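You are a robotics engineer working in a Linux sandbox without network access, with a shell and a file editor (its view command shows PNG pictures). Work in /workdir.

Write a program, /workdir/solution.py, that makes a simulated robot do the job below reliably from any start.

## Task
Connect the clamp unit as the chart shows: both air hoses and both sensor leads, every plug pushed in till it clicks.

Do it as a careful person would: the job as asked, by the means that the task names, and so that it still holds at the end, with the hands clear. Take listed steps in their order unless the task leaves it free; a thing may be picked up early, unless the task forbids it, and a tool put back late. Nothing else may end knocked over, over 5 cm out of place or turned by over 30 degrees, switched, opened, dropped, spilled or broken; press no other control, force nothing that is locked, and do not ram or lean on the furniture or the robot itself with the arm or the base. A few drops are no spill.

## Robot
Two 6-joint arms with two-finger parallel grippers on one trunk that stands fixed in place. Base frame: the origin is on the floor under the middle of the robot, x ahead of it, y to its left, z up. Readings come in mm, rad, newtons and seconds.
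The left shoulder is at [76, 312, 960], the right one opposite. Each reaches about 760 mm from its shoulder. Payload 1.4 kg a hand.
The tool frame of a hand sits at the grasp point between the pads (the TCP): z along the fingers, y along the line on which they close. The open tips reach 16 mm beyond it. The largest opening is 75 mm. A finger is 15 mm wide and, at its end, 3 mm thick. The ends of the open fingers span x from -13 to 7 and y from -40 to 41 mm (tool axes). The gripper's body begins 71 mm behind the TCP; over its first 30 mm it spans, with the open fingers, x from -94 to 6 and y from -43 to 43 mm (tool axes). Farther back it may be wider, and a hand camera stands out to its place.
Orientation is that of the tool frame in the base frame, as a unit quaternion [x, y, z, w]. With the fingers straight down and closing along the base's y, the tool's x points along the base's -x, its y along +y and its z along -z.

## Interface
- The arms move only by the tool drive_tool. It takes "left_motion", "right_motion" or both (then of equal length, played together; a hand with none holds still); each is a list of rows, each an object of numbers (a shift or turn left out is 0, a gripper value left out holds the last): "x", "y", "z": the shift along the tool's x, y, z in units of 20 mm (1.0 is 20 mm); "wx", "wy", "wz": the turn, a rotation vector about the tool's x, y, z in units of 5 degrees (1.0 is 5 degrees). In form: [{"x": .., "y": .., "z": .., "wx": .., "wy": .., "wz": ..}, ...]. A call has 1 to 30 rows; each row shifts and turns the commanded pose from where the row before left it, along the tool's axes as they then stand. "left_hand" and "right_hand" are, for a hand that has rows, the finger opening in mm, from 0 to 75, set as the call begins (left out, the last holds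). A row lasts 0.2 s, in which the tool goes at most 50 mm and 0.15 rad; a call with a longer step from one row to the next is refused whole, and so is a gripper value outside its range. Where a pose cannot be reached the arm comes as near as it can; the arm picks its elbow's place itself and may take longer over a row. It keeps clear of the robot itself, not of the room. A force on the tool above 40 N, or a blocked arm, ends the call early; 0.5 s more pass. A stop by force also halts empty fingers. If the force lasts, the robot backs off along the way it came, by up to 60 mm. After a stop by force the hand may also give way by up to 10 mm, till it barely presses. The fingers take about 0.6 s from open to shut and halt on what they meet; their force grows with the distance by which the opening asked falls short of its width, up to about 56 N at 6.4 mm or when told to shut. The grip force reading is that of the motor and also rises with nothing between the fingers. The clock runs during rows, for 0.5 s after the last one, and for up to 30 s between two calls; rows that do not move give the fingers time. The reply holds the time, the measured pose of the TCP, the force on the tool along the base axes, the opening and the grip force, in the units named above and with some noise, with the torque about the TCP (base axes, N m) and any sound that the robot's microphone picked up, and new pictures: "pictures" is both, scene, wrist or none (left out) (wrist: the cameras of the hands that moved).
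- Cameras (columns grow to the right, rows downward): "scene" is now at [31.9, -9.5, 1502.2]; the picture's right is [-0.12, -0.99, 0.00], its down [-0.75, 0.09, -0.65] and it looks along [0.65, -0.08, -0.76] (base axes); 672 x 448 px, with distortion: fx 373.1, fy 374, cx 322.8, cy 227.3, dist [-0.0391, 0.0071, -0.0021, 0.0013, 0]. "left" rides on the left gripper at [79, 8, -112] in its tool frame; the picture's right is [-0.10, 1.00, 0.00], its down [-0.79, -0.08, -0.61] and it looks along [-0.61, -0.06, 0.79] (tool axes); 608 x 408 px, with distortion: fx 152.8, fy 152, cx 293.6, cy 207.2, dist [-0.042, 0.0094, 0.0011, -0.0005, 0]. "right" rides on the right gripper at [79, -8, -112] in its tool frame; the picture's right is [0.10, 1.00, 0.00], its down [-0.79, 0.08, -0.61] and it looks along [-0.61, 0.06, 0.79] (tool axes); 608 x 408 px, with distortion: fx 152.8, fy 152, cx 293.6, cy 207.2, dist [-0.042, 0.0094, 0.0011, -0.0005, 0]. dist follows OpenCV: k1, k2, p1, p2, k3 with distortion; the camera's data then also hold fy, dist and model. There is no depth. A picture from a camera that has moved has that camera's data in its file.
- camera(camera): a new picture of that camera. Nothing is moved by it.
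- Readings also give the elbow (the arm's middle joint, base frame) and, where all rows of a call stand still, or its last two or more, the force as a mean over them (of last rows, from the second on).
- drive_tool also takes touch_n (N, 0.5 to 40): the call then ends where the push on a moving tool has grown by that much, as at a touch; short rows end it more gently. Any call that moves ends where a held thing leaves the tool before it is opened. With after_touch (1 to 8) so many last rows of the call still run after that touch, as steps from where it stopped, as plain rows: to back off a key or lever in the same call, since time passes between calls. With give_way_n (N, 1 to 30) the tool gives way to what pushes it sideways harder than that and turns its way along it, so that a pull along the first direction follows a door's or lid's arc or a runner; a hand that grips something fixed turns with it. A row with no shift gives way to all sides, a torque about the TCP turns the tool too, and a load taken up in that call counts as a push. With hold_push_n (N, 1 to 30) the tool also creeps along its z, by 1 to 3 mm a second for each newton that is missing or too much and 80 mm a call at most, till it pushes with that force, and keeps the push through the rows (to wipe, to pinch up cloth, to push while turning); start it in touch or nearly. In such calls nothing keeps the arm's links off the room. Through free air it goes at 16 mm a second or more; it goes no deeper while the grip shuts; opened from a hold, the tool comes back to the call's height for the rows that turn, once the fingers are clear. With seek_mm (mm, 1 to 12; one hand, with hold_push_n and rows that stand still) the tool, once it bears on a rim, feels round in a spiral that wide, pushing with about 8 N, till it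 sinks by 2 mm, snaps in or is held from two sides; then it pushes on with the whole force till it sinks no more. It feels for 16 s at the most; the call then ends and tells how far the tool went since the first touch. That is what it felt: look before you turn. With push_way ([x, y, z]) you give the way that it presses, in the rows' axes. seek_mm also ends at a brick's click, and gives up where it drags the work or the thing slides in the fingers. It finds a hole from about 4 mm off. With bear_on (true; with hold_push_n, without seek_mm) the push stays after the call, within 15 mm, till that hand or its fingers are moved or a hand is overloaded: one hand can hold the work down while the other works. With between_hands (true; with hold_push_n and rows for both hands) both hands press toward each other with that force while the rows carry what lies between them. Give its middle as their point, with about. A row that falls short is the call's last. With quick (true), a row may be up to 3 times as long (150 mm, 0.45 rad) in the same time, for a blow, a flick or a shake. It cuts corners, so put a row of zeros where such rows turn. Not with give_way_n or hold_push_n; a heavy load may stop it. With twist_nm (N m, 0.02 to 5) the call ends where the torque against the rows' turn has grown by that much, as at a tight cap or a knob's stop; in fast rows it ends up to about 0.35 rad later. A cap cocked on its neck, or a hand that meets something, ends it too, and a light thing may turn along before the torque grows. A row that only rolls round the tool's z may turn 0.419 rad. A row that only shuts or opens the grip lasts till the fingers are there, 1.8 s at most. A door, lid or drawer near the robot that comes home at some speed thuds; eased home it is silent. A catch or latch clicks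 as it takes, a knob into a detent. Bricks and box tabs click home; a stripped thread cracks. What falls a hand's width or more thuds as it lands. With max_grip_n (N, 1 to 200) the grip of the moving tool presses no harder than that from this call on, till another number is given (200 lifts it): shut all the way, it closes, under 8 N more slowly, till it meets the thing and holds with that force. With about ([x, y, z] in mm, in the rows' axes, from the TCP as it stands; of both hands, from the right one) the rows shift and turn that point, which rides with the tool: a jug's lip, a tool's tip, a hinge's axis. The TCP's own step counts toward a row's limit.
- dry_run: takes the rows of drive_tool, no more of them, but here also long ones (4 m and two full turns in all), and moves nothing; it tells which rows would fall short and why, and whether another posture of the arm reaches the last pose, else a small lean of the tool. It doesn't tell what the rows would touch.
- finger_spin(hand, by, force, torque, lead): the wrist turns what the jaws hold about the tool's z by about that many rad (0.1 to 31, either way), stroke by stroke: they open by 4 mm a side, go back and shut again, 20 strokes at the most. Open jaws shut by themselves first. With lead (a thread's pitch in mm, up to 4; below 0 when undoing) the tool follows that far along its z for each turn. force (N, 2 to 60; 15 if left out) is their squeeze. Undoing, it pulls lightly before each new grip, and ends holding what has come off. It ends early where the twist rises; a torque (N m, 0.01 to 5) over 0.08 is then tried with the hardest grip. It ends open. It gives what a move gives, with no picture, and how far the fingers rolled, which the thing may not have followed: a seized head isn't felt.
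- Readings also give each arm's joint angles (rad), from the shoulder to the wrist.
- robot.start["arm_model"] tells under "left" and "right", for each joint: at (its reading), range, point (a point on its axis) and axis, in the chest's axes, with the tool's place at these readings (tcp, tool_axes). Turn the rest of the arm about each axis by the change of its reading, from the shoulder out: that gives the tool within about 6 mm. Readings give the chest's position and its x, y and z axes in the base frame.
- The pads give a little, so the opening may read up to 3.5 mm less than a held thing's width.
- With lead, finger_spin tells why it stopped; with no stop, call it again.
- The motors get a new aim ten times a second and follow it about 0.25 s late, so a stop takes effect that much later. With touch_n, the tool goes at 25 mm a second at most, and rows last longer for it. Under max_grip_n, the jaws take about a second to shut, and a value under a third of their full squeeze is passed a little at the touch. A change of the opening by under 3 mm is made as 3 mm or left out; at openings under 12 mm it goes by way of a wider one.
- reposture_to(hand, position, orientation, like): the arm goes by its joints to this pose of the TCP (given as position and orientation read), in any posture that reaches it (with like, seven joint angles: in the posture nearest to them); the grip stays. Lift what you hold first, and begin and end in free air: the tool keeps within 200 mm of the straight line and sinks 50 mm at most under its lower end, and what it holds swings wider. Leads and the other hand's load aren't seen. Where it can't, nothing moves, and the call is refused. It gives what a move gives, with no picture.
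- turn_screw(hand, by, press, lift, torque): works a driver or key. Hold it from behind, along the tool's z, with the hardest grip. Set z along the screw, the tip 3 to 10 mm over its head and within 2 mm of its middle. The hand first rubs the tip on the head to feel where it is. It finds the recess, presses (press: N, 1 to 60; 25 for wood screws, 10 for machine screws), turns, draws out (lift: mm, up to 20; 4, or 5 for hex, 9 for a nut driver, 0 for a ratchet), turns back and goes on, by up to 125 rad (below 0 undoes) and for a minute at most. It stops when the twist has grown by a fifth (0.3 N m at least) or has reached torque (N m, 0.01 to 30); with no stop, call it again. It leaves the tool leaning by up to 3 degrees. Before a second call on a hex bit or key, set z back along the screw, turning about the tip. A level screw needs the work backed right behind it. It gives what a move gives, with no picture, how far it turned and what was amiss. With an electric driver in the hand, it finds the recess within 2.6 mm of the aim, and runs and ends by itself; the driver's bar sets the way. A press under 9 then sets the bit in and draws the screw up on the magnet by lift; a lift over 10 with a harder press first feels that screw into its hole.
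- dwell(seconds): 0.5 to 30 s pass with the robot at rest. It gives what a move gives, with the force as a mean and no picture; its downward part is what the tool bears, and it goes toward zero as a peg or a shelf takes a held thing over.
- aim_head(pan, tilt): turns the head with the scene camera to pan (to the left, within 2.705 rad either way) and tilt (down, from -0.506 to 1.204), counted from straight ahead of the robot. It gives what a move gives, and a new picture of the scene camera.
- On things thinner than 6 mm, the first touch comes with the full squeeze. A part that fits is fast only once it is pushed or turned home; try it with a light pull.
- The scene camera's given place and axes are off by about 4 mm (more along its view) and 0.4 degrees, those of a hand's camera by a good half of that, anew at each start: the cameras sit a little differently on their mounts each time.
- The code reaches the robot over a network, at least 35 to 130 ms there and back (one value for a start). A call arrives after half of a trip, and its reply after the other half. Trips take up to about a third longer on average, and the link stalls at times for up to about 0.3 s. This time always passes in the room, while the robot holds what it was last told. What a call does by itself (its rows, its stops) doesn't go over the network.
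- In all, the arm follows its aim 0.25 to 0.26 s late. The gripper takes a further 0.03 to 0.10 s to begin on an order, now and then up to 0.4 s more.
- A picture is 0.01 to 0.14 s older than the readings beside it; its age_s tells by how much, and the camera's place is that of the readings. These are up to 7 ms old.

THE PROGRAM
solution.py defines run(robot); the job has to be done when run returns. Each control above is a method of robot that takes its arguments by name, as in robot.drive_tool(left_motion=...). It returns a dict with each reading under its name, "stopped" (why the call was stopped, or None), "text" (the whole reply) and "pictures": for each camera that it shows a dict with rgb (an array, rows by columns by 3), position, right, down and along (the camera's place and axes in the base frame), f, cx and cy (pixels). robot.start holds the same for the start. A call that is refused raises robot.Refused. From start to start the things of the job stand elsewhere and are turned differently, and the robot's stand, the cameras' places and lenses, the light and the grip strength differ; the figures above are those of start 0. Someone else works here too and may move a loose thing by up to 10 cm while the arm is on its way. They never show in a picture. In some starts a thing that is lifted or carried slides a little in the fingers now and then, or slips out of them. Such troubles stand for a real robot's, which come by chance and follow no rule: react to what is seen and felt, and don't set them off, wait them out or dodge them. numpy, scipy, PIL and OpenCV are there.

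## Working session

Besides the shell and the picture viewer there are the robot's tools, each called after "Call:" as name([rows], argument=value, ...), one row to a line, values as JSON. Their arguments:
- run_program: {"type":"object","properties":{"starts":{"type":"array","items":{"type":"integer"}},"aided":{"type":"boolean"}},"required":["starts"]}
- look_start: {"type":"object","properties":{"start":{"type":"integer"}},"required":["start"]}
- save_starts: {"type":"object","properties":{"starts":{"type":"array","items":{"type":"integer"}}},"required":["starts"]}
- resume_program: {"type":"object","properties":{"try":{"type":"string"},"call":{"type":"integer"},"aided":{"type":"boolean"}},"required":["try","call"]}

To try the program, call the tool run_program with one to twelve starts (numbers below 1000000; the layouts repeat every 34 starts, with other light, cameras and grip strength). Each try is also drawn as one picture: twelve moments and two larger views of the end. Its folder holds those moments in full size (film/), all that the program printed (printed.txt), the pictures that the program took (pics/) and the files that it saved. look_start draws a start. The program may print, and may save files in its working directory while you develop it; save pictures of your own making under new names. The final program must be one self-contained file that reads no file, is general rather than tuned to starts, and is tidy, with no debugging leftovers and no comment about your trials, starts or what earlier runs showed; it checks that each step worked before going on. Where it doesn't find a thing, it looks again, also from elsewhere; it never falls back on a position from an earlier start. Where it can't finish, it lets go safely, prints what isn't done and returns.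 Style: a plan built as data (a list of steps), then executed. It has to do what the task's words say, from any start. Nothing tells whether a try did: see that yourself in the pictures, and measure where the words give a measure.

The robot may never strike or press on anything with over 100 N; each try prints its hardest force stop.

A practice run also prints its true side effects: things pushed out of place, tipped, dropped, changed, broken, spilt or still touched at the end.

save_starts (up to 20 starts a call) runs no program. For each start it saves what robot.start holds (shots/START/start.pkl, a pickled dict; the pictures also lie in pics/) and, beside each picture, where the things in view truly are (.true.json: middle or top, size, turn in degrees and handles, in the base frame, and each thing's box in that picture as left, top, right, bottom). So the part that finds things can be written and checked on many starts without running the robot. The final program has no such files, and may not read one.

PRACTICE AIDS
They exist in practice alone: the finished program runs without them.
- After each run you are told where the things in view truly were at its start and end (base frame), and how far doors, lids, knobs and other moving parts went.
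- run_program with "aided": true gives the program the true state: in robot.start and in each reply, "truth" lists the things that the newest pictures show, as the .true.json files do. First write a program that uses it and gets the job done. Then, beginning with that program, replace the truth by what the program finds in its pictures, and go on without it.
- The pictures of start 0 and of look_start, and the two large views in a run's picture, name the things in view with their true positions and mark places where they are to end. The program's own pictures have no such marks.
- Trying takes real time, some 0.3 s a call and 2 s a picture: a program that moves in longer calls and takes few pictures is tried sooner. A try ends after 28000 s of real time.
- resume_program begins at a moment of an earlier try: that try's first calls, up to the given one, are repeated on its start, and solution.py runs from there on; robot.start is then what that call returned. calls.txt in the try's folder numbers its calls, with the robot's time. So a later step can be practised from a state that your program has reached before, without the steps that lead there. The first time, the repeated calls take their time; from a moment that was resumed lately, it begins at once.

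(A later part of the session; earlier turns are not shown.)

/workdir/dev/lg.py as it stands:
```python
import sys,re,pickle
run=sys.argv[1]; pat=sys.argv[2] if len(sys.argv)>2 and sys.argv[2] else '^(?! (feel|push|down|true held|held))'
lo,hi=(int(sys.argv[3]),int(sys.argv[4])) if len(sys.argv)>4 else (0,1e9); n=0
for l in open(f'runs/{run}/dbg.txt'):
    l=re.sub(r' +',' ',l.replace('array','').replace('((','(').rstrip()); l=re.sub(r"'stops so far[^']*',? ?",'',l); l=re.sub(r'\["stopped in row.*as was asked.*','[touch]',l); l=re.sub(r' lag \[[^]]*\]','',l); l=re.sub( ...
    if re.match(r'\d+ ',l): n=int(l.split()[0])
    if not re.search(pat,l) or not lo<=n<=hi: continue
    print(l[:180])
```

```bash
cd /workdir; python3 dev/lg.py 021_start114 'plan|between|touch|TROUB|turn|truth|down' 215 400 | grep -v "^ down"; echo; python3 dev/lg.py 021_start132 'plan|between|TROUB|turn|truth|found' 60 400 | grep -E -v "blue"; echo; python3 dev/lg.py 021_start116 '.' 60 140 | grep -B22 -A3 TROUB
```

```text
 truth [([87., -406., 7.]), -55.0, 90), ([130., -468., 7.]), -55.0, 90)]
plan green lead None right B [85.7 -397.2 7.2 0.2 -143.2] 35.0 0.0 [inf inf inf inf 17.1 20.21]
turn round to [0. -385. 7.2 -0. 180.]
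244 touch 0.28 sunk -4.5 at [97.55 -400.82 20.72] F [-2.7, 2.0, 0.8] w 34.6 0.1 [touch]
 between [95.3 -398.5 7.2 0. -134.4] 0.45 miss [-4.4 0. 0.1 0.2 1.1 9.5]
 truth [([-10., -385., 8.]), -69.0, 89), ([120., -477., 7.]), -22.0, 90)]
plan green lead None right B [-10.6 -377.1 7.2 0.1 -163.2] 14.0 0.0 [inf inf inf inf inf 51.76]
turn round to [0. -437.1 7.2 -0. 64.7]
257 touch 0.53 sunk -0.3 at [-6.43 -374.26 17.52] F [0.1, 0.3, 4.6] w 34.6 0.1 [touch]
 between [-11.5 -377.1 7.2 -0.2 -159.] 0.95 miss [-3.3 -2. -0. -0.4 0.5 0.3]
 truth [([-12., -497., 7.]), -4.0, 90), ([-9., -623., -209.]), -65.0, 6)]
plan green lead None right B [-15.9 -495.3 7.2 0.3 86.2] 14.0 0.0 [inf inf 27.7]
turn round to [-20. -475.3 7.2 -0. 59.8]
271 touch 0.00 sunk -1.9 at [-15.17 -496.68 18.74] F [3.1, -1.8, 3.6] w 34.9 0.0 [touch]
 between [-17.9 -494.4 7.1 -0.2 86.3] 0.95 miss [-2.9 0.2 -0.1 0.3 0.6 0.1]
 truth [([-16., -474., 7.]), -18.0, 90)]
plan green lead PART right F [-20.9 -473.3 7.2 0.5 69.2] 28.0 -9.0 [31.5 1.5]
287 touch 0.94 sunk -1.7 at [-22.02 -478.21 18.23] F [-1.6, 1.0, 1.0] w 34.9 0.3 [touch]
 between [-20.5 -473.4 7.1 0.3 70.7] 0.96 miss [-2.2 -1.8 -0.1 0. 0.9 -1.1]
 truth [([-9., -111., 50.]), -90.0, 90), ([-54., -261., 7.]), -129.0, 90)]
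plan green lead X3 right F [-61.3 -252.3 7.2 -0.1 -37.4] 28.0 -9.0 [4.93]
316 touch 0.57 sunk -12.1 at [-71.27 -248.16 28.76] F [-1.9, -0.3, 3.8] w 34.6 0.0 [touch]
 between [-62.8 -252.3 7.2 0.1 -39.1] 0.96 miss [3.9 2.3 -12.1 0.9 -0.4 0.]
323 touch 0.52 sunk -5.2 at [-74.48 -248.08 21.72] F [-2.6, -0.6, 3.3] w 34.6 0.0 [touch]
 between [-62.5 -252.3 7.2 0.1 -38.9] 0.97 miss [7.1 1.9 -5.2 1.6 -2.6 -0.]
329 touch 0.51 sunk -4.0 at [-76.42 -247.51 20.41] F [-2.5, -0.6, 3.3] w 34.6 0.0 [touch]
 between [-62.7 -252.5 7.2 0. -38.8] 0.97 miss [8.8 1.8 -4. 2.1 -4.8 -0.2]
TROUBLE 331 the fingers did not get round the plug
TROUBLE 332 the right arm: out of reach
 truth [([-9., -111., 50.]), -90.0, 90), ([-54., -261., 7.]), -129.0, 90)]
plan green lead X3 right F [-61.8 -252.1 7.2 -0.2 -37.9] 28.0 -9.0 [4.91]
337 touch 0.64 sunk -10.1 at [-71.3 -249.67 26.84] F [-1.4, -0.2, 3.3] w 34.6 0.0 [touch]
 between [-62.8 -252.4 7.2 0. -38.8] 0.97 miss [3.8 2.7 -10.1 0.8 -0.7 -0.]
344 touch 0.52 sunk -7.3 at [-73.98 -248.02 23.97] F [-0.6, 0.0, 2.2] w 34.6 0.0 [touch]
 between [-62.9 -252.2 7.2 0. -38.9] 0.97 miss [6.2 2.2 -7.3 1.6 -2.3 -0.4]
350 touch 0.58 sunk -6.6 at [-75.02 -248.25 23.03] F [-2.2, -0.6, 3.1] w 34.6 0.0 [touch]
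 between [-62.7 -252.4 7.2 0.1 -39.] 0.96 miss [7.5 2. -6.6 2.1 -4.3 -0.6]
TROUBLE 352 the fingers did not get round the plug

 found yellow lead [([-69.8, -435.7, 7.2, -0., -89.]), 0.94), ([-67.4, -63.2, 7.2, 0.2, 88.3]), 0.92)]
 truth [([-69., -60., 7.]), -1.0, 90), ([-72., -439., 8.]), -4.0, 88)]
plan yellow lead SWITCH right F [-67.4 -63.2 7.2 0.2 88.3] 28.0 0.0 [30. 4. 0. 30.]
 found yellow lead [([-68.2, -64.8, 7.3, -0.3, 89.1]), 0.97)]
 between [-69. -60.7 7.1 0.3 89.2] 0.96 miss [-1.3 3.4 -0.1 -0.5 -0.6 -0.1]
 found yellow lead [([-97., -288.8, 7.2, 0.1, -94.8]), 0.93), ([-94.9, -26.9, 7.2, 0.1, -158.5]), 0.78), ([-105.3, -36.8, 7.2, 0.1, -145.1]), 0.77)]
 truth [([-15., -10., 50.]), -89.0, 90), ([-99., -292., 8.]), -174.0, 88)]
plan yellow lead X2 right F [-97. -288.8 7.2 0.1 -94.8] 28.0 0.0 [1.15]
 found yellow lead [([-98.1, -289.1, 7.6, -0.6, -95.]), 0.97)]
 between [-97.2 -284.6 7. 0.5 -93.9] 0.95 miss [1. 4.2 -0.2 0.4 -0.3 0.6]
 between [-97.2 -286.3 7.1 0.4 -94.1] 0.95 miss [-0. 0.8 -0.1 1. -0. 0.]
 truth [([83., 488., 7.]), -99.0, 90), ([71., 413., 7.]), -99.0, 90)]
turn round to [60. 452.3 7.2 -0. -69.7]
 between [74.9 412.4 7.1 -0.1 171.6] 0.94 miss [-1.8 2.2 -0.1 0. 0.5 0.5]
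 truth [([-48., 433., 7.]), -1.0, 90), ([66., 446., 7.]), 19.0, 90)]
 between [65.6 448.8 7.1 0.4 -71.2] 0.95 miss [-1. -0.8 -0.1 0.5 0.6 0.2]
 truth [([-58., 108., 7.]), 60.0, 90), ([-14., 225., 50.]), 90.0, 90)]
 between [-61.7 109.6 7.1 0.5 -30.6] 0.95 miss [0.6 1.6 -0.1 -0. 0. 0.2]
 found green lead [([-134.5, -208.9, 7.2, -0.1, 27.]), 0.85), ([-150.6, -166.1, 7.2, -0., -9.]), 0.81), ([-173.2, -222.1, 7.2, 0.1, -0.8]), 0.76)]
 truth [([-212., -176., -103.]), -26.0, 7), ([-225., -230., -72.]), -61.0, 17)]
 found green lead [([-128.6, -200.6, 6.8, 0.4, 36.6]), 0.83), ([-136.5, -158.1, 6.7, 0.2, -4.]), 0.76), ([-140.6, -210.1, 6.8, 0.1, 23.2]), 0.76)]
 found green lead [([-126.9, -202.6, 6.8, 0.3, 33.2]), 0.83), ([-147.8, -159.1, 6.8, 0.3, 1.4]), 0.77), ([-166., -156.9, 7., -0.9, 172.1]), 0.72)]
 found green lead [([-126.7, -200., 6.9, 0., 36.]), 0.86), ([-141.5, -155.8, 6.9, -0., 1.1]), 0.78), ([-164.8, -154.6, 7., -0.2, 177.]), 0.73)]
 found green lead
 found green lead
 found green lead
 found green lead
 found green lead [([-131., -203.8, 6.4, -0.2, 34.1]), 0.79), ([-143.7, -161.7, 6.2, -0.1, -5.3]), 0.74), ([-161.5, -220.8, 5.9, -0.4, 5.9]), 0.71)]
 found green lead [([-130., -192.7, 6.3, 1.5, 43.2]), 0.76), ([-156.8, -213.9, 6., 0.6, 19.5]), 0.71)]
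 found green lead
 found green lead
 found green lead
TROUBLE 255 no loose plug of the green lead is in view
 found green lead [([-134.7, -208.9, 7.2, -0.1, 27.3]), 0.85), ([-146.2, -168., 7.2, -0., -14.4]), 0.8), ([-176.5, -222.2, 7.2, 0., -2.1]), 0.76)]
 truth [([-212., -176., -103.]), -26.0, 7), ([-225., -230., -72.]), -61.0, 17)]
 found green lead [([-128.6, -200.4, 6.8, 0.4, 36.3]), 0.85), ([-139.7, -156.9, 6.7, 0.3, -2.]), 0.78), ([-140.4, -209.5, 6.8, 0.1, 23.5]), 0.76)]
 found green lead [([-126.5, -202., 6.8, 0.4, 34.6]), 0.83), ([-139.8, -160.3, 6.7, 0.4, -4.8]), 0.77), ([-154.1, -217.9, 6.6, 0.6, 10.7]), 0.75)]
 found green lead [([-125., -199.2, 6.9, 0.3, 35.6]), 0.87), ([-139.2, -155.7, 6.9, 0.1, 0.1]), 0.78), ([-156.6, -155.5, 6.9, -0.1, 13.7]), 0.77)]
 found green lead
 found green lead
 found green lead
 found green lead
 found green lead [([-130.6, -203.3, 6.4, -0.4, 34.9]), 0.79), ([-142.7, -162., 6.2, -0.3, -6.1]), 0.73), ([-143.5, -213.5, 6.3, -0.3, 18.4]), 0.72)]
 found green lead [([-130.1, -193., 6.3, 1.4, 42.7]), 0.76), ([-154.7, -213.1, 6.1, 0.4, 20.1]), 0.72)]
 found green lead
 found green lead
 found green lead
TROUBLE 274 no loose plug of the green lead is in view

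 held [-0.98 0. 14.75] [-0.88 0. 0.48]
90 front 0.77 tip [-12.05 -0.82 -0.65] at [-51.53 -10.79 60.99] F [-2.6, -1.5, 0.8] w 12.6 51.0
 true held [-9. -12. 2.] -88.0 91
 feel [-6.29 0.92 0.29] [-2.59 -2.08 0.01]
 feel [-3.76 0.44 1.09] [-2.58 -2.18 0.2]
 feel [-3. 0.22 1.22] [-2.54 -2.11 0.29]
 feel [-1.5 1.07 0.23] [-1.62 -1.75 0.09]
 feel [-1.64 -1.55 -2.03] [-0.59 -0.04 0.14]
 feel [-1.74 -0.2 -1.15] [-1.7 -1.37 -0.13]
 feel [-3.65 -2.65 -5.01] [1.94 2.19 -0.74]
 feel [-0.59 0.56 -0.8] [-0.34 -0.17 -1.3]
 feel [1.28 1.14 0.76] [-0.25 0.15 -0.73]
 feel [3.42 1.41 2.33] [-1.33 -0.82 -0.3]
 push 6 [4.32 1.36 4.28] [-6.45 -1. -0.15] [-0.3 0.1 0.1]
 push 8 [4.67 0.76 4.2] [-6.04 0.82 0.99] [-0.1 -0. 0.2]
 push 10 [5.1 0.71 4.6] [-10.9 0.03 0.7] [-0.2 -0.1 0.1]
 push 12 [5.03 0.88 4.68] [-12.87 -0.79 1.13] [-0.2 0.1 0.]
 push 15 [4.77 0.7 4.48] [-17.68 -1.75 2.75] [0.1 0.1 -0.3]
 push 18 [5.58 0.2 4.78] [-16.64 0.68 2.22] [0.1 0.1 -0.3]
 push 21 [5.66 0.36 4.69] [-21.24 -0.04 5.87] [0.2 0.1 -0.2]
 push 23 [5.9 0.29 4.53] [-24.78 -1.97 5.96] [0.4 -0.1 -0.]
 push 25 [6.87 0.01 4.92] [-25.08 1.1 4.6] [0.6 -0. -0.1]
TROUBLE 110 the right arm: stopped in row 6 (right hand): the arm was blocked; the commanded pose is now the measured one
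 down -19.6 [1.2 1.3 4.4]
resync [-1.1 3.2 -9.8 -0.1 -1.9 -1.5]
 found yellow lead [([-134.3, -286.9, 7.2, -0.1, -66.4]), 0.92), ([-48.8, -6., 7.2, -0.2, 13.]), 0.91), ([-190.5, -145.3, 7.2, 0.2, -94.2]), 0.81)]
```

```bash
cd /workdir; wc -l src/*.py dev/dbg.py; cat mk.sh; cat src/p1_geometry.py src/p2_unit.py
```

```text
  129 src/p1_geometry.py
  233 src/p2_unit.py
  201 src/p3_plugs.py
  280 src/p4_arm.py
  211 src/p5_plan.py
  354 src/p6_job.py
   36 dev/dbg.py
 1444 total
#!/bin/bash
cd /workdir; ./build.sh src/p[1-6]*.py dev/dbg.py "$@"
"""Connects the clamp unit: two air hoses and two sensor leads, each plug pushed in till it clicks.

Lengths are in mm and angles in rad. Poses are 4 x 4 matrices.
"""
import re
from collections import namedtuple

import cv2
import numpy as np
from scipy.ndimage import map_coordinates
from scipy.spatial.transform import Rotation

BENCH_Z = 740.0
DEG = np.pi / 180
EX, EY, EZ = np.eye(3)


# ---------------------------------------------------------------- geometry

def turn(vector):
    return Rotation.from_rotvec(vector).as_matrix()


def turn_vector(rotation):
    return Rotation.from_matrix(rotation).as_rotvec()


def pose(position=(0, 0, 0), rotation=np.eye(3)):
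    m = np.eye(4)
    m[:3, :3], m[:3, 3] = rotation, position
    return m


def inverse(m):
    return pose(-m[:3, :3].T @ m[:3, 3], m[:3, :3].T)


def carry(m, points):
    return np.asarray(points, float) @ m[:3, :3].T + m[:3, 3]


def nudged(m, step):
    """The pose shifted by step[:3] and turned about its own origin by step[3:], in outer axes."""
    return pose(m[:3, 3] + step[:3], turn(step[3:]) @ m[:3, :3])


def gap(start, end):
    """The step that nudges start into end."""
    return np.r_[end[:3, 3] - start[:3, 3], turn_vector(end[:3, :3] @ start[:3, :3].T)]


def norm(v):
    return np.linalg.norm(v, axis=-1)


def unit_vector(v):
    return v / np.maximum(norm(v), 1e-9)[..., None]


def wrap(angle):
    return (angle + np.pi) % (2 * np.pi) - np.pi


def level(heading):
    return np.array([np.cos(heading), np.sin(heading), 0.0])


def heading_of(v):
    return float(np.arctan2(v[1], v[0]))


class View:
    """A picture with its lens and the camera's pose, which a fit may later correct."""

    def __init__(self, picture):
        self.rgb = cv2.GaussianBlur(picture["rgb"].astype(np.float32), (0, 0), 0.6)
        self.size = np.array(self.rgb.shape[1::-1])
        self.focal = np.array([picture["f"], picture.get("fy", picture["f"])])
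        self.centre = np.array([picture["cx"], picture["cy"]])
        self.dist = np.asarray(picture.get("dist", np.zeros(5)), float)
        u, _, v = np.linalg.svd(np.array([picture["right"], picture["down"], picture["along"]]).T)
        self.given = pose(picture["position"], u @ v)
        self.pose = self.given
        self.hidden = np.zeros(self.rgb.shape[:2], np.uint8)
        self.stained = {}

    def distort(self, xy):
        k1, k2, p1, p2, k3 = self.dist
        x, y = xy[..., 0], xy[..., 1]
        r = np.minimum(x * x + y * y, 7)
        g = 1 + r * (k1 + r * (k2 + r * k3))
        return np.stack([x * g + 2 * p1 * x * y + p2 * (r + 2 * x * x),
                         y * g + p1 * (r + 2 * y * y) + 2 * p2 * x * y], -1)

    def project(self, points, camera=None):
        camera = self.pose if camera is None else camera
        local = (points - camera[:3, 3]) @ camera[:3, :3]
        xy = np.clip(local[..., :2] / np.maximum(local[..., 2:], 1.0), -8, 8)
        return self.distort(xy) * self.focal + self.centre

    def rays(self, pixels, camera=None):
        camera = self.pose if camera is None else camera
        target = (pixels - self.centre) / self.focal
        xy = target.copy()
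        for _ in range(8):
            xy += target - self.distort(xy)
        return np.concatenate([xy, np.ones_like(xy[..., :1])], -1) @ camera[:3, :3].T

    def colours(self, pixels, image=None):
        image = self.rgb if image is None else image
        at = [pixels[..., 1], pixels[..., 0]]
        return np.stack([map_coordinates(image[..., c], at, order=1, mode="nearest")
                         for c in range(image.shape[2])], -1)

    def stains(self, lead, distance):
        if lead not in self.stained:
            self.stained[lead] = stains(self, lead, distance)
        return self.stained[lead]

    def shows(self, pixels):
        inside = ((pixels > 2) & (pixels < self.size - 3)).all(-1)
        at = np.clip(np.rint(pixels), 0, self.size - 1).astype(int)
        return inside & (self.hidden[at[..., 1], at[..., 0]] == 0)

    def hide(self, points, camera, margin=2):
        """Marks the outline of a convex body as hidden."""
        mask = np.zeros_like(self.hidden)
        cv2.fillConvexPoly(mask, cv2.convexHull(np.rint(self.project(points, camera)).astype(np.int32)), 1)
        self.hidden |= cv2.dilate(mask, np.ones((2 * margin + 1,) * 2, np.uint8))


# ---------------------------------------------------------------- the clamp unit
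# Its frame: x into the sockets from the plate's front edge, y to the left from the plate's
# middle, z up from the bench. Colours are in per cent of the bench's colour.

LABEL = (68, 66, 60)
PARTS = [  # x, y and z ranges; the colour of the front; the colour of the top
    ((0, 105, -324.7, 324.7, 0, 11), (46, 45, 47), (56, 55, 56)),
    ((6.6, 71.4, 200.5, 299.4, 12.5, 86), (80, 79, 78), (72, 72, 76)),
    ((17.3, 62, 209.3, 291.2, 85.5, 105.5), (22, 33, 53), (46, 71, 113)),
    ((6.5, 53, 118, 151.8, 11.8, 83.4), (20, 19, 19), (48, 48, 49)),
    ((6.5, 53, 42.8, 76.7, 11.8, 83.4), (20, 19, 19), (48, 48, 49)),
    ((15.4, 56, -42.5, 39.5, 12.5, 98.8), (36, 36, 34), (79, 77, 78)),
    ((6.1, 14.7, -31.5, 11.5, 30.2, 83.6), (62, 61, 32), (95, 93, 50)),
    ((6.5, 53, -131.2, -84.1, 11.8, 91.6), (17, 16, 16), (26, 25, 25)),
    ((22.8, 46.4, -133.3, -6.4, 105.1, 120.8), (56, 29, 14), (123, 72, 45)),
    ((6.1, 41.6, -300.4, -159.6, 11, 82.7), (63, 54, 18), (138, 117, 30)),
    ((6, 6.5, 117.6, 152.3, 64.8, 80.7), LABEL, LABEL),
    ((6, 6.5, 42.4, 77.4, 64.8, 80.7), LABEL, LABEL),
    ((5.6, 6.1, -29.5, 9.4, 65.2, 80.2), LABEL, LABEL),
    ((6, 6.5, -122.8, -87.4, 64.8, 81.2), LABEL, LABEL),
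    ((5.6, 6.1, -202.3, -167.7, 64.7, 82.6), LABEL, LABEL),
    ((5.6, 6.1, -247.3, -212.7, 64.7, 82.6), LABEL, LABEL),
    ((5.6, 6.1, -292.3, -257.7, 64.7, 82.6), LABEL, LABEL),
]
AIR_PORT = (3.95, (24, 24, 24), (66, 53, 30))  # the hole's radius and colour, the ring's colour
SENSOR_PORT = (5.05, (24, 24, 24), (75, 75, 73))
SOCKETS = {
    "2": ((1.5, 275, 49.7), AIR_PORT),
    "4": ((1.5, 225, 49.7), AIR_PORT),
    "SHUT": ((1.5, 135, 49.7), AIR_PORT),
    "OPEN": ((1.5, 60, 49.7), AIR_PORT),
    "SWITCH": ((1.5, -10, 49.7), SENSOR_PORT),
    "PART": ((1.5, -105, 49.7), SENSOR_PORT),
    "X1": ((1.5, -185, 49.7), SENSOR_PORT),
    "X2": ((1.5, -230, 49.7), SENSOR_PORT),
    "X3": ((1.5, -275, 49.7), SENSOR_PORT),
}
BOXES = np.array([part[0] for part in PARTS], float)
FACE_COLOURS = np.array([[front, np.multiply(front, 0.85), top] for _, front, top in PARTS]
                        + [[(95, 95, 95)] * 3]) / 100


def box_edges():
    """Points along the edges of the unit's parts, with the edges' directions."""
    points, tangents = [], []
    for box in BOXES.reshape(-1, 3, 2):
        for axis in range(3):
            length = box[axis, 1] - box[axis, 0]
            if length < 8:
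                continue
            count = max(1, int((length - 6) / (6 if length < 200 else 10)))
            a, b = [k for k in range(3) if k != axis]
            for i in range(1 if box[0, 1] - box[0, 0] < 1 else 2):
                for j in range(2):
                    p = np.zeros((count, 3))
                    p[:, axis] = box[axis, 0] + 3 + (np.arange(count) + 0.5) / count * (length - 6)
                    p[:, a], p[:, b] = box[a, i], box[b, j]
                    points.append(p)
                    tangents.append(np.tile(np.eye(3)[axis], (count, 1)))
    return np.vstack(points), np.vstack(tangents)


def hole_edges():
    """Points round the sockets' holes, their tangents, and the colours within and without."""
    angles = np.arange(12) * np.pi / 6
    outward = np.c_[0 * angles, np.cos(angles), np.sin(angles)]
    points = np.vstack([centre + port[0] * outward for centre, port in SOCKETS.values()])
    colours = np.repeat([port[1:] for _, port in SOCKETS.values()], len(angles), axis=0) / 100
    return points, np.tile(np.cross(EX, outward), (len(SOCKETS), 1)), colours


BOX_EDGES, HOLE_EDGES = box_edges(), hole_edges()


def cast(origin, rays):
    """For each ray: the part that it meets (-1 for none), the face's axis and the ray's multiple."""
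    rays = np.where(np.abs(rays) < 1e-9, 1e-9, rays)[:, None]
    low, high = (BOXES[:, 0::2] - origin) / rays, (BOXES[:, 1::2] - origin) / rays
    entries = np.minimum(low, high)
    near = entries.max(2)
    near = np.where((near < np.maximum(low, high).min(2)) & (near > 0), near, np.inf)
    part, row = near.argmin(1), np.arange(len(rays))
    return np.where(np.isfinite(near[row, part]), part, -1), entries[row, part].argmax(1), near[row, part]


def in_sight(origin, points):
    return cast(origin, points - origin)[2] > 1 - 1.5 / norm(points - origin)


def unit_edges(view, camera):
    """The edges that the camera should see: points, normals in the picture, colours on both sides."""
    points = np.vstack([BOX_EDGES[0], HOLE_EDGES[0]])
    tangents = np.vstack([BOX_EDGES[1], HOLE_EDGES[1]])
    pixels = view.project(points, camera)
    along = view.project(points + tangents, camera) - pixels
    normals = unit_vector(along)[:, ::-1] * [1, -1]
    sides = []
    for side in (-1.5, 1.5):
        part, axis, _ = cast(camera[:3, 3], view.rays(pixels + side * normals, camera))
        sides.append(FACE_COLOURS[part, axis])
    sides = np.stack(sides, 1)
    holes = np.arange(len(points)) >= len(BOX_EDGES[0])
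    sides[holes] = HOLE_EDGES[2]
    keep = (view.shows(pixels) & in_sight(camera[:3, 3], points) & (norm(along) > 0.12)
            & ((points - camera[:3, 3]) @ camera[:3, 2] > 40) & (norm(sides[:, 1] - sides[:, 0]) > 0.25))
    return points[keep], normals[keep], sides[keep], holes[keep]


def edge_scores(view, pixels, normals, sides, reach):
    """How much each place along each normal looks like the edge that is expected there."""
    offsets = np.arange(-reach - 1.5, reach + 1.75, 0.5)
    line = pixels[:, None] + offsets[:, None] * normals[:, None]
    beside = (normals[:, ::-1] * [0.7, -0.7])[:, None]
    seen = (view.colours(line + beside) + view.colours(line - beside)) / 2
    step = sides[:, 1] - sides[:, 0]
    contrast = norm(step)[:, None]
    tone = np.einsum("nsc,nc->ns", seen, step) / contrast ** 2
    slope = tone[:, 5:-1] - tone[:, 1:-5]
    misfit = (norm(seen[:, :-6] - sides[:, :1]) + norm(seen[:, 6:] - sides[:, 1:])) / (contrast + 0.3)
    score = np.clip(slope, 0, 0.7) / 0.7 * np.exp(-0.5 * (misfit / 0.8) ** 2)
    return offsets[3:-3], score * view.shows(line[:, 3:-3]), slope


def edge_peaks(offsets, score, slope):
    """The best edge along each normal, to a fraction of a pixel, and its score."""
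    middle = slope[:, 1:-1]
    peaks = (middle >= slope[:, :-2]) & (middle >= slope[:, 2:])
    ranked = peaks * score[:, 1:-1] * np.exp(-0.5 * (offsets[1:-1] / offsets[-1]) ** 2)
    row, best = np.arange(len(score)), ranked.argmax(1) + 1
    a, b, c = slope[row, best - 1], slope[row, best], slope[row, best + 1]
    shift = np.clip(0.5 * (a - c) / np.minimum(a - 2 * b + c, -1e-6), -0.5, 0.5)
    return offsets[best] + 0.5 * shift, score[row, best] * peaks[row, best - 1]


def balance(view, camera):
    """Scales the picture's colours so that the bench in front of the unit is white 1."""
    grid = np.stack(np.meshgrid(np.arange(-130, -20, 10), np.arange(-400, 401, 15), 0), -1).reshape(-1, 3)
    pixels = view.project(grid, camera)
    seen = view.shows(pixels) & ((grid - camera[:3, 3]) @ camera[:3, 2] > 40)
    colours = view.colours(pixels[seen]) if seen.sum() > 20 else view.rgb[:len(view.rgb) // 3].reshape(-1, 3)
    light = colours.sum(1)
    view.rgb /= np.median(colours[light >= np.percentile(light, 35)], 0)


def best_shift(view, camera, reach):
    """The camera turned so that the unit's edges, shifted as a whole, fall on those in the picture."""
    points, normals, sides, _ = unit_edges(view, camera)
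    if len(points) < 30:
        return camera
    pixels = view.project(points, camera)
    offsets, score, _ = edge_scores(view, pixels, normals, sides, 1.5 * reach)
    score = cv2.dilate(score.astype(np.float32), np.ones((1, 5), np.uint8))
    arms = points - camera[:3, 3]
    rates = np.stack([((view.project(points - np.cross(axis, arms) * 0.01, camera) - pixels) * normals).sum(1) * 100
                      for axis in camera[:3, :3].T], 1)
    across = np.arange(-reach, reach + 0.1, 1.5) / view.focal[0]
    turns = np.stack(np.meshgrid(across, across, across[::2]), -1).reshape(-1, 3)
    index = np.clip(np.rint((turns @ rates.T - offsets[0]) * 2).astype(int), 0, len(offsets) - 1)
    total = score[np.arange(len(points)), index].sum(1)
    return nudged(camera, np.r_[0, 0, 0, camera[:3, :3] @ turns[total.argmax()]])


def fit_camera(view, guess, doubt, reach):
    """Finds the camera's pose in the unit's frame from the unit's edges.

    doubt is the covariance of the guess. Gives the pose, its covariance and the share of the
    expected edges that were found.
    """
    camera = best_shift(view, guess, reach) if reach > 4 else guess
    prior = np.linalg.inv(doubt)
    probes = np.diag([0.1, 0.1, 0.1, 0.001, 0.001, 0.001])
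    for span, slack in ((5, 2.0), (4, 1.2), (3, 0.8), (2.5, 0.5), (2.5, 0.4)):
        points, normals, sides, holes = unit_edges(view, camera)
        if len(points) < 30:
            return guess, doubt, 0.0
        pixels = view.project(points, camera)
        found, score = edge_peaks(*edge_scores(view, pixels, normals, sides, span))
        rates = np.stack([((view.project(points, nudged(camera, p)) - pixels) * normals).sum(1) / p.sum()
                          for p in probes], 1)
        step = np.zeros(6)
        for _ in range(6):
            miss = found - rates @ step
            weight = (score > 0.15) * score * (1 + 2 * holes) / (1 + (miss / slack) ** 2) ** 2
            information = rates.T @ (rates * weight[:, None]) + prior
            step = np.linalg.solve(information, rates.T @ (weight * found) + prior @ gap(camera, guess))
        camera = nudged(camera, step)
    return camera, np.linalg.inv(information), float(np.mean((score > 0.15) & (np.abs(miss) < 0.8)))


def spread(mm, degrees):
    return np.diag([mm ** 2] * 3 + [(degrees * DEG) ** 2] * 3)


def rough_unit(view):
    """The unit's pose in the base frame from the colours of its parts in a head picture."""
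    rgb = view.rgb / np.median(view.rgb.reshape(-1, 3), 0)
    tint = rgb / (rgb.sum(2, keepdims=True) + 0.15)
    tint -= tint.mean(2, keepdims=True)
    points, tints = [], []
    for (x0, x1, y0, y1, _, z1), _, top in PARTS:
        if np.ptp(top) > 60:
            grid = np.stack(np.meshgrid(np.linspace(x0 + 5, x1 - 5, 3), np.linspace(y0 + 5, y1 - 5, 7), z1), -1)
            points.append(grid.reshape(-1, 3))
            tints += [unit_vector(np.subtract(top, np.mean(top)))] * len(points[-1])
    points = np.vstack(points)
    places = np.stack(np.meshgrid(np.arange(300, 760, 8), np.arange(-320, 320, 8), BENCH_Z), -1).reshape(-1, 3)
    best = (-1.0, None)
    for yaw in np.arange(-30, 30.1, 2) * DEG:
        pixels = view.project(places[:, None] + points @ turn(yaw * EZ).T)
        at = np.clip(np.rint(pixels), 0, view.size - 1).astype(int)
        match = np.einsum("pnc,nc->pn", tint[at[..., 1], at[..., 0]], tints).clip(-0.15, 0.15).mean(1)
        if match.max() > best[0]:
            best = (match.max(), pose(places[match.argmax()], turn(yaw * EZ)))
    return best[1]


def find_unit(view):
    """The unit's pose in the base frame, or None. The view's pose goes into the unit's frame."""
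    unit = rough_unit(view)
    camera = inverse(unit) @ view.given
    balance(view, camera)
    camera, _, share = fit_camera(view, camera, spread(30, 2), 6)
    if share < 0.4:
        return None
    centre = view.given @ inverse(camera)
    yaw = heading_of(centre[:3, 0])
    eye = view.given[:3, 3]
    place = eye + (centre[:3, 3] - eye) * (BENCH_Z - eye[2]) / (centre[2, 3] - eye[2])
    unit = pose(place, turn(yaw * EZ))
    view.pose = fit_camera(view, inverse(unit) @ view.given, spread(5, 0.5), 3)[0]
    return unit
```

```bash
cd /workdir; cat src/p3_plugs.py
```

```text
# ---------------------------------------------------------------- the plugs
# A plug's frame: x toward its tip, the origin in the middle of its coloured body.

Lead = namedtuple("Lead", "name colour air sockets")
BLACK = Lead("black hose", (0.25, 0.25, 0.25), True, ("OPEN", "2"))
YELLOW = Lead("yellow lead", (1.05, 0.92, 0.28), False, ("SWITCH", "X2"))
BLUE = Lead("blue hose", (0.25, 0.42, 0.95), True, ("4", "SHUT"))
GREEN = Lead("green lead", (0.25, 0.68, 0.33), False, ("X3", "PART"))
BRASS = (0.68, 0.57, 0.33)
TIP = 33.0
PLUG_RADIUS = 7.2
PIN_LENGTH = 13.0
BENCH = (-184, 330, -605, 605)  # the x and y ranges of its top
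FARTHEST = 250  # the x beyond which no plug can be reached
CHART = (130, 330, -300, 300, 0, 400)
LYING = np.array([10, 10, 0.8, 2 * DEG, 20 * DEG])  # doubt in a plug's x, y, z, pitch and heading


def lying_at(place, heading):
    return pose([place[0], place[1], PLUG_RADIUS], turn(heading * EZ))


def plug_pieces(lead):
    """The convex pieces of a plug, from the tip backward: their points, and which stain they show."""
    angles = np.arange(12) * np.pi / 6
    pin, cable = (3.5, 2.6) if lead.air else (4.5, 2.0)
    metal = (0.0, float(lead.air))
    pieces = [([(0, pin - 1.5), (2, pin), (13, pin)], metal),
              ([(13, PLUG_RADIUS), (23, PLUG_RADIUS)], metal),
              ([(23, PLUG_RADIUS), (44.5, PLUG_RADIUS), (48, 4)], (1.0, 0.0)),
              ([(48, 4), (57, 3.5)], (1.0, 0.0)),
              ([(57, cable), (72, cable)], (1.0, 0.0))]
    return [(np.vstack([np.c_[0 * angles + TIP - back, r * np.cos(angles), r * np.sin(angles)] for back, r in rings]),
             np.array(stain)) for rings, stain in pieces]


def hue_share(rgb, colour):
    """How much of this colour's hue each pixel holds."""
    hue = np.subtract(colour, np.mean(colour))
    chroma = rgb - rgb.mean(-1, keepdims=True)
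    along = chroma @ unit_vector(hue)
    return ((along - 0.7 * norm(chroma - along[..., None] * unit_vector(hue)) - 0.005) / norm(hue)).astype(np.float32)


def stains(view, lead, distance):
    """Per pixel, from 0 to 1, how much it looks like the lead and like brass, for a plug about that far off."""
    def disc(radius):
        size = int(radius * view.focal[0] / distance) * 2 + 3
        return cv2.getStructuringElement(cv2.MORPH_ELLIPSE, (size, size))

    def stain(colour, least):
        share = hue_share(view.rgb, colour)
        peak = cv2.GaussianBlur(cv2.dilate(share, disc(3)), (0, 0), 1)
        return np.clip(share / np.maximum(0.75 * peak, least), 0, 1)

    brass = stain(BRASS, 0.3) * lead.air
    if lead is not BLACK:
        return np.dstack([stain(lead.colour, np.clip(distance / 1200, 0.22, 0.5)), brass])
    light = view.rgb.max(2)
    dark = np.clip((0.8 - light / np.maximum(cv2.morphologyEx(light, cv2.MORPH_CLOSE, disc(13)), 0.05)) / 0.4, 0, 1)
    return np.dstack([dark * np.clip(1.3 - 4 * np.ptp(view.rgb, axis=2) / (light + 0.3), 0, 1), brass])


def on_bench(points, margin=0.0):
    x, y = points[..., 0], points[..., 1]
    return (x > BENCH[0] + margin) & (x < BENCH[1] - margin) & (y > BENCH[2] + margin) & (y < BENCH[3] - margin)


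def at_height(view, pixels, height):
    """Where the pixels' rays come down to that height."""
    rays, eye = view.rays(pixels), view.pose[:3, 3]
    return eye + rays * ((height - eye[2]) / np.minimum(rays[..., 2], -1e-3))[..., None]


class Patch:
    """The pixels round a plug in one view, for comparing with the plug's model."""

    def __init__(self, view, lead, plug, margin):
        self.view, self.pieces = view, plug_pieces(lead)
        eye = view.pose[:3, 3]
        distance = norm(plug[:3, 3] - eye)
        outline = view.project(carry(plug, np.vstack([points for points, _ in self.pieces])))
        mask = np.zeros_like(view.hidden)
        cv2.fillConvexPoly(mask, cv2.convexHull(np.rint(outline).astype(np.int32)), 1)
        size = int(margin * view.focal[0] / distance + 2) * 2 + 1
        self.pixels = np.argwhere(cv2.dilate(mask, np.ones((size, size), np.uint8)))[:, ::-1]
        self.seen = view.stains(lead, distance)[self.pixels[:, 1], self.pixels[:, 0]]
        rays = view.rays(self.pixels.astype(float))
        part, axis, depth = cast(eye, rays)
        behind = FACE_COLOURS[part, axis]
        clear = view.shows(self.pixels) & (depth * norm(rays) > distance - 10)
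        plain = (part < 0) & on_bench(at_height(view, self.pixels.astype(float), 0), 3)
        alike = ~plain if lead is BLACK else hue_share(behind, lead.colour) > 0.2
        self.weight = np.c_[clear & ~alike, clear & (hue_share(behind, BRASS) < 0.2) & lead.air].astype(float)
        self.weight[self.outside(carry(plug, [(TIP - back, y, z) for back, r in ((64, 5), (95, 22))
                                              for y in (-r, r) for z in (-r, r)])) < 0] = 0

    def outside(self, points):
        """How many pixels each pixel lies outside the outline of a convex body."""
        hull = cv2.convexHull(self.view.project(points).astype(np.float32))[:, 0]
        normals = unit_vector(np.roll(hull, -1, 0) - hull)[:, ::-1] * [1, -1]
        return (self.pixels @ normals.T - (hull * normals).sum(1)).max(1)

    def drawn(self, plug):
        image = np.zeros_like(self.seen)
        eye = carry(inverse(plug), self.view.pose[:3, 3])[0]
        for points, stain in sorted(self.pieces, key=lambda piece: -abs(piece[0][:, 0].mean() - eye)):
            cover = 0.5 - 0.5 * np.tanh(self.outside(carry(plug, points)) / 1.2)
            image += cover[:, None] * (stain - image)
        return image

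    def misfit(self, plug):
        return ((self.drawn(plug) - self.seen) * self.weight).ravel()

    def match(self, plug):
        """From 0 to 1: how well the picture shows a plug there."""
        drawn = self.drawn(plug)
        weight = self.weight * (self.outside(carry(plug, np.vstack([p for p, _ in self.pieces]))) < 2)[:, None]
        shared, due = (weight * drawn * self.seen).sum(0), (weight * drawn ** 2).sum(0)
        shape = 2 * shared[0] / (due[0] + (weight * self.seen ** 2).sum(0)[0] + 0.05 * (drawn[:, 0] ** 2).sum() + 1)
        return shape * min(1.0, (shared[1] + 2) / (0.4 * due[1] + 2))


def has_cable(view, lead, plug):
    """Whether the lead's colour goes on behind the plug, as far as the view can tell."""
    image = view.stains(lead, norm(plug[:3, 3] - view.pose[:3, 3]))
    arc = np.array([level(angle) for angle in np.arange(-45, 46, 3) * DEG])
    for length in (20, 35):
        points = carry(plug, (-24, 0, -3) - length * arc)
        pixels = view.project(points)
        if view.shows(pixels).all() and in_sight(view.pose[:3, 3], points).all() and view.colours(pixels, image)[:, 0].max() < 0.12:
            return False
    return True


def fit_plug(views, lead, guess, doubt):
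    """The plug's pose that fits the views best, and how well it matches the last of them."""
    def moved(step):
        step = step * doubt
        return guess @ pose(step[:3], turn(np.r_[0, step[3:]]))

    step = np.zeros(5)
    for margin in (6, 3):
        patches = [Patch(view, lead, moved(step), margin) for view in views]

        def misfit(s):
            return np.concatenate([patch.misfit(moved(s)) / 0.6 for patch in patches] + [s])

        for _ in range(5):
            now = misfit(step)
            probes = np.diag([0.1, 0.1, 0.1, 0.005, 0.005] / doubt)
            rates = np.stack([(misfit(step + probe) - now) / probe.sum() for probe in probes], 1)
            change = np.linalg.solve(rates.T @ rates, -rates.T @ now)
            step = step + change
            if np.all(np.abs(change) < probes.diagonal()):
                break
    return moved(step), patches[-1].match(moved(step))


def plug_candidates(view, lead, near, radius, count):
    """Rough poses of what may be the lead's plugs lying on the bench within the radius."""
    eye = view.pose[:3, 3]
    image = view.stains(lead, norm(near - eye))
    pixels = np.argwhere((image[..., 0] > 0.45) & (view.hidden == 0))[:, ::-1].astype(float)
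    places = at_height(view, pixels, PLUG_RADIUS)
    places = places[on_bench(places, -15) & (places[:, 0] < FARTHEST) & (norm(places - near) < radius)]
    places = places[np.unique(np.rint(places[:, :2] / 2.5), axis=0, return_index=True)[1]]
    places = places[in_sight(eye, places) & ~((places[:, 0] > CHART[0]) & (np.abs(places[:, 1]) < CHART[3]))]
    if not len(places):
        return []
    probes = np.array([(x, y, 0, 1 / 12) for x in (7, 2, -3, -8) for y in (-4.5, 0, 4.5)]  # x, y, stain, weight
                      + [(x, 0, 0, 0.1) for x in (-18, -24, -32)]
                      + [(x, y, 0, -0.12) for x, r in ((5, 12), (-7, 12), (-26, 9)) for y in (-r, r)]
                      + [(x, 0, 0, -0.2) for x in (19, 27)]
                      + [(x, y, 1, 0.15) for x, y in ((16, -3), (16, 3), (24, 0))])
    headings = np.arange(30) * np.pi / 15
    scores = []
    for heading in headings:
        across = unit_vector(np.cross(places - eye, level(heading)))[:, None]
        points = places[:, None] + probes[:, :1] * level(heading) + probes[:, 1:2] * across
        seen = view.colours(view.project(points), image)
        scores.append(seen[:, np.arange(len(probes)), probes[:, 2].astype(int)] @ probes[:, 3])
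    scores, found = np.array(scores), []
    while len(found) < count and scores.max() > 0.3:
        h, p = np.unravel_index(scores.argmax(), scores.shape)
        found.append(lying_at(places[p], headings[h]))
        scores[np.ix_(np.abs(wrap(headings - headings[h])) < 1, norm(places - places[p]) < 16)] = 0
    return found


def find_plugs(view, lead, near=np.zeros(3), radius=1000.0, count=8):
    """The plugs of the lead that lie in view, best first, each with its match."""
    fits = [fit_plug([view], lead, guess, LYING) for guess in plug_candidates(view, lead, near, radius, count)]
    plugs = []
    for plug, match in sorted(fits, key=lambda fit: -fit[1]):
        whole = view.shows(view.project(carry(plug, np.outer((0, 8, 16), EX)))).all() and has_cable(view, lead, plug)
        if whole and all(norm(plug[:3, 3] - other[:3, 3]) > 14 for other, _ in plugs):
            plugs.append((plug, match))
    return plugs
```

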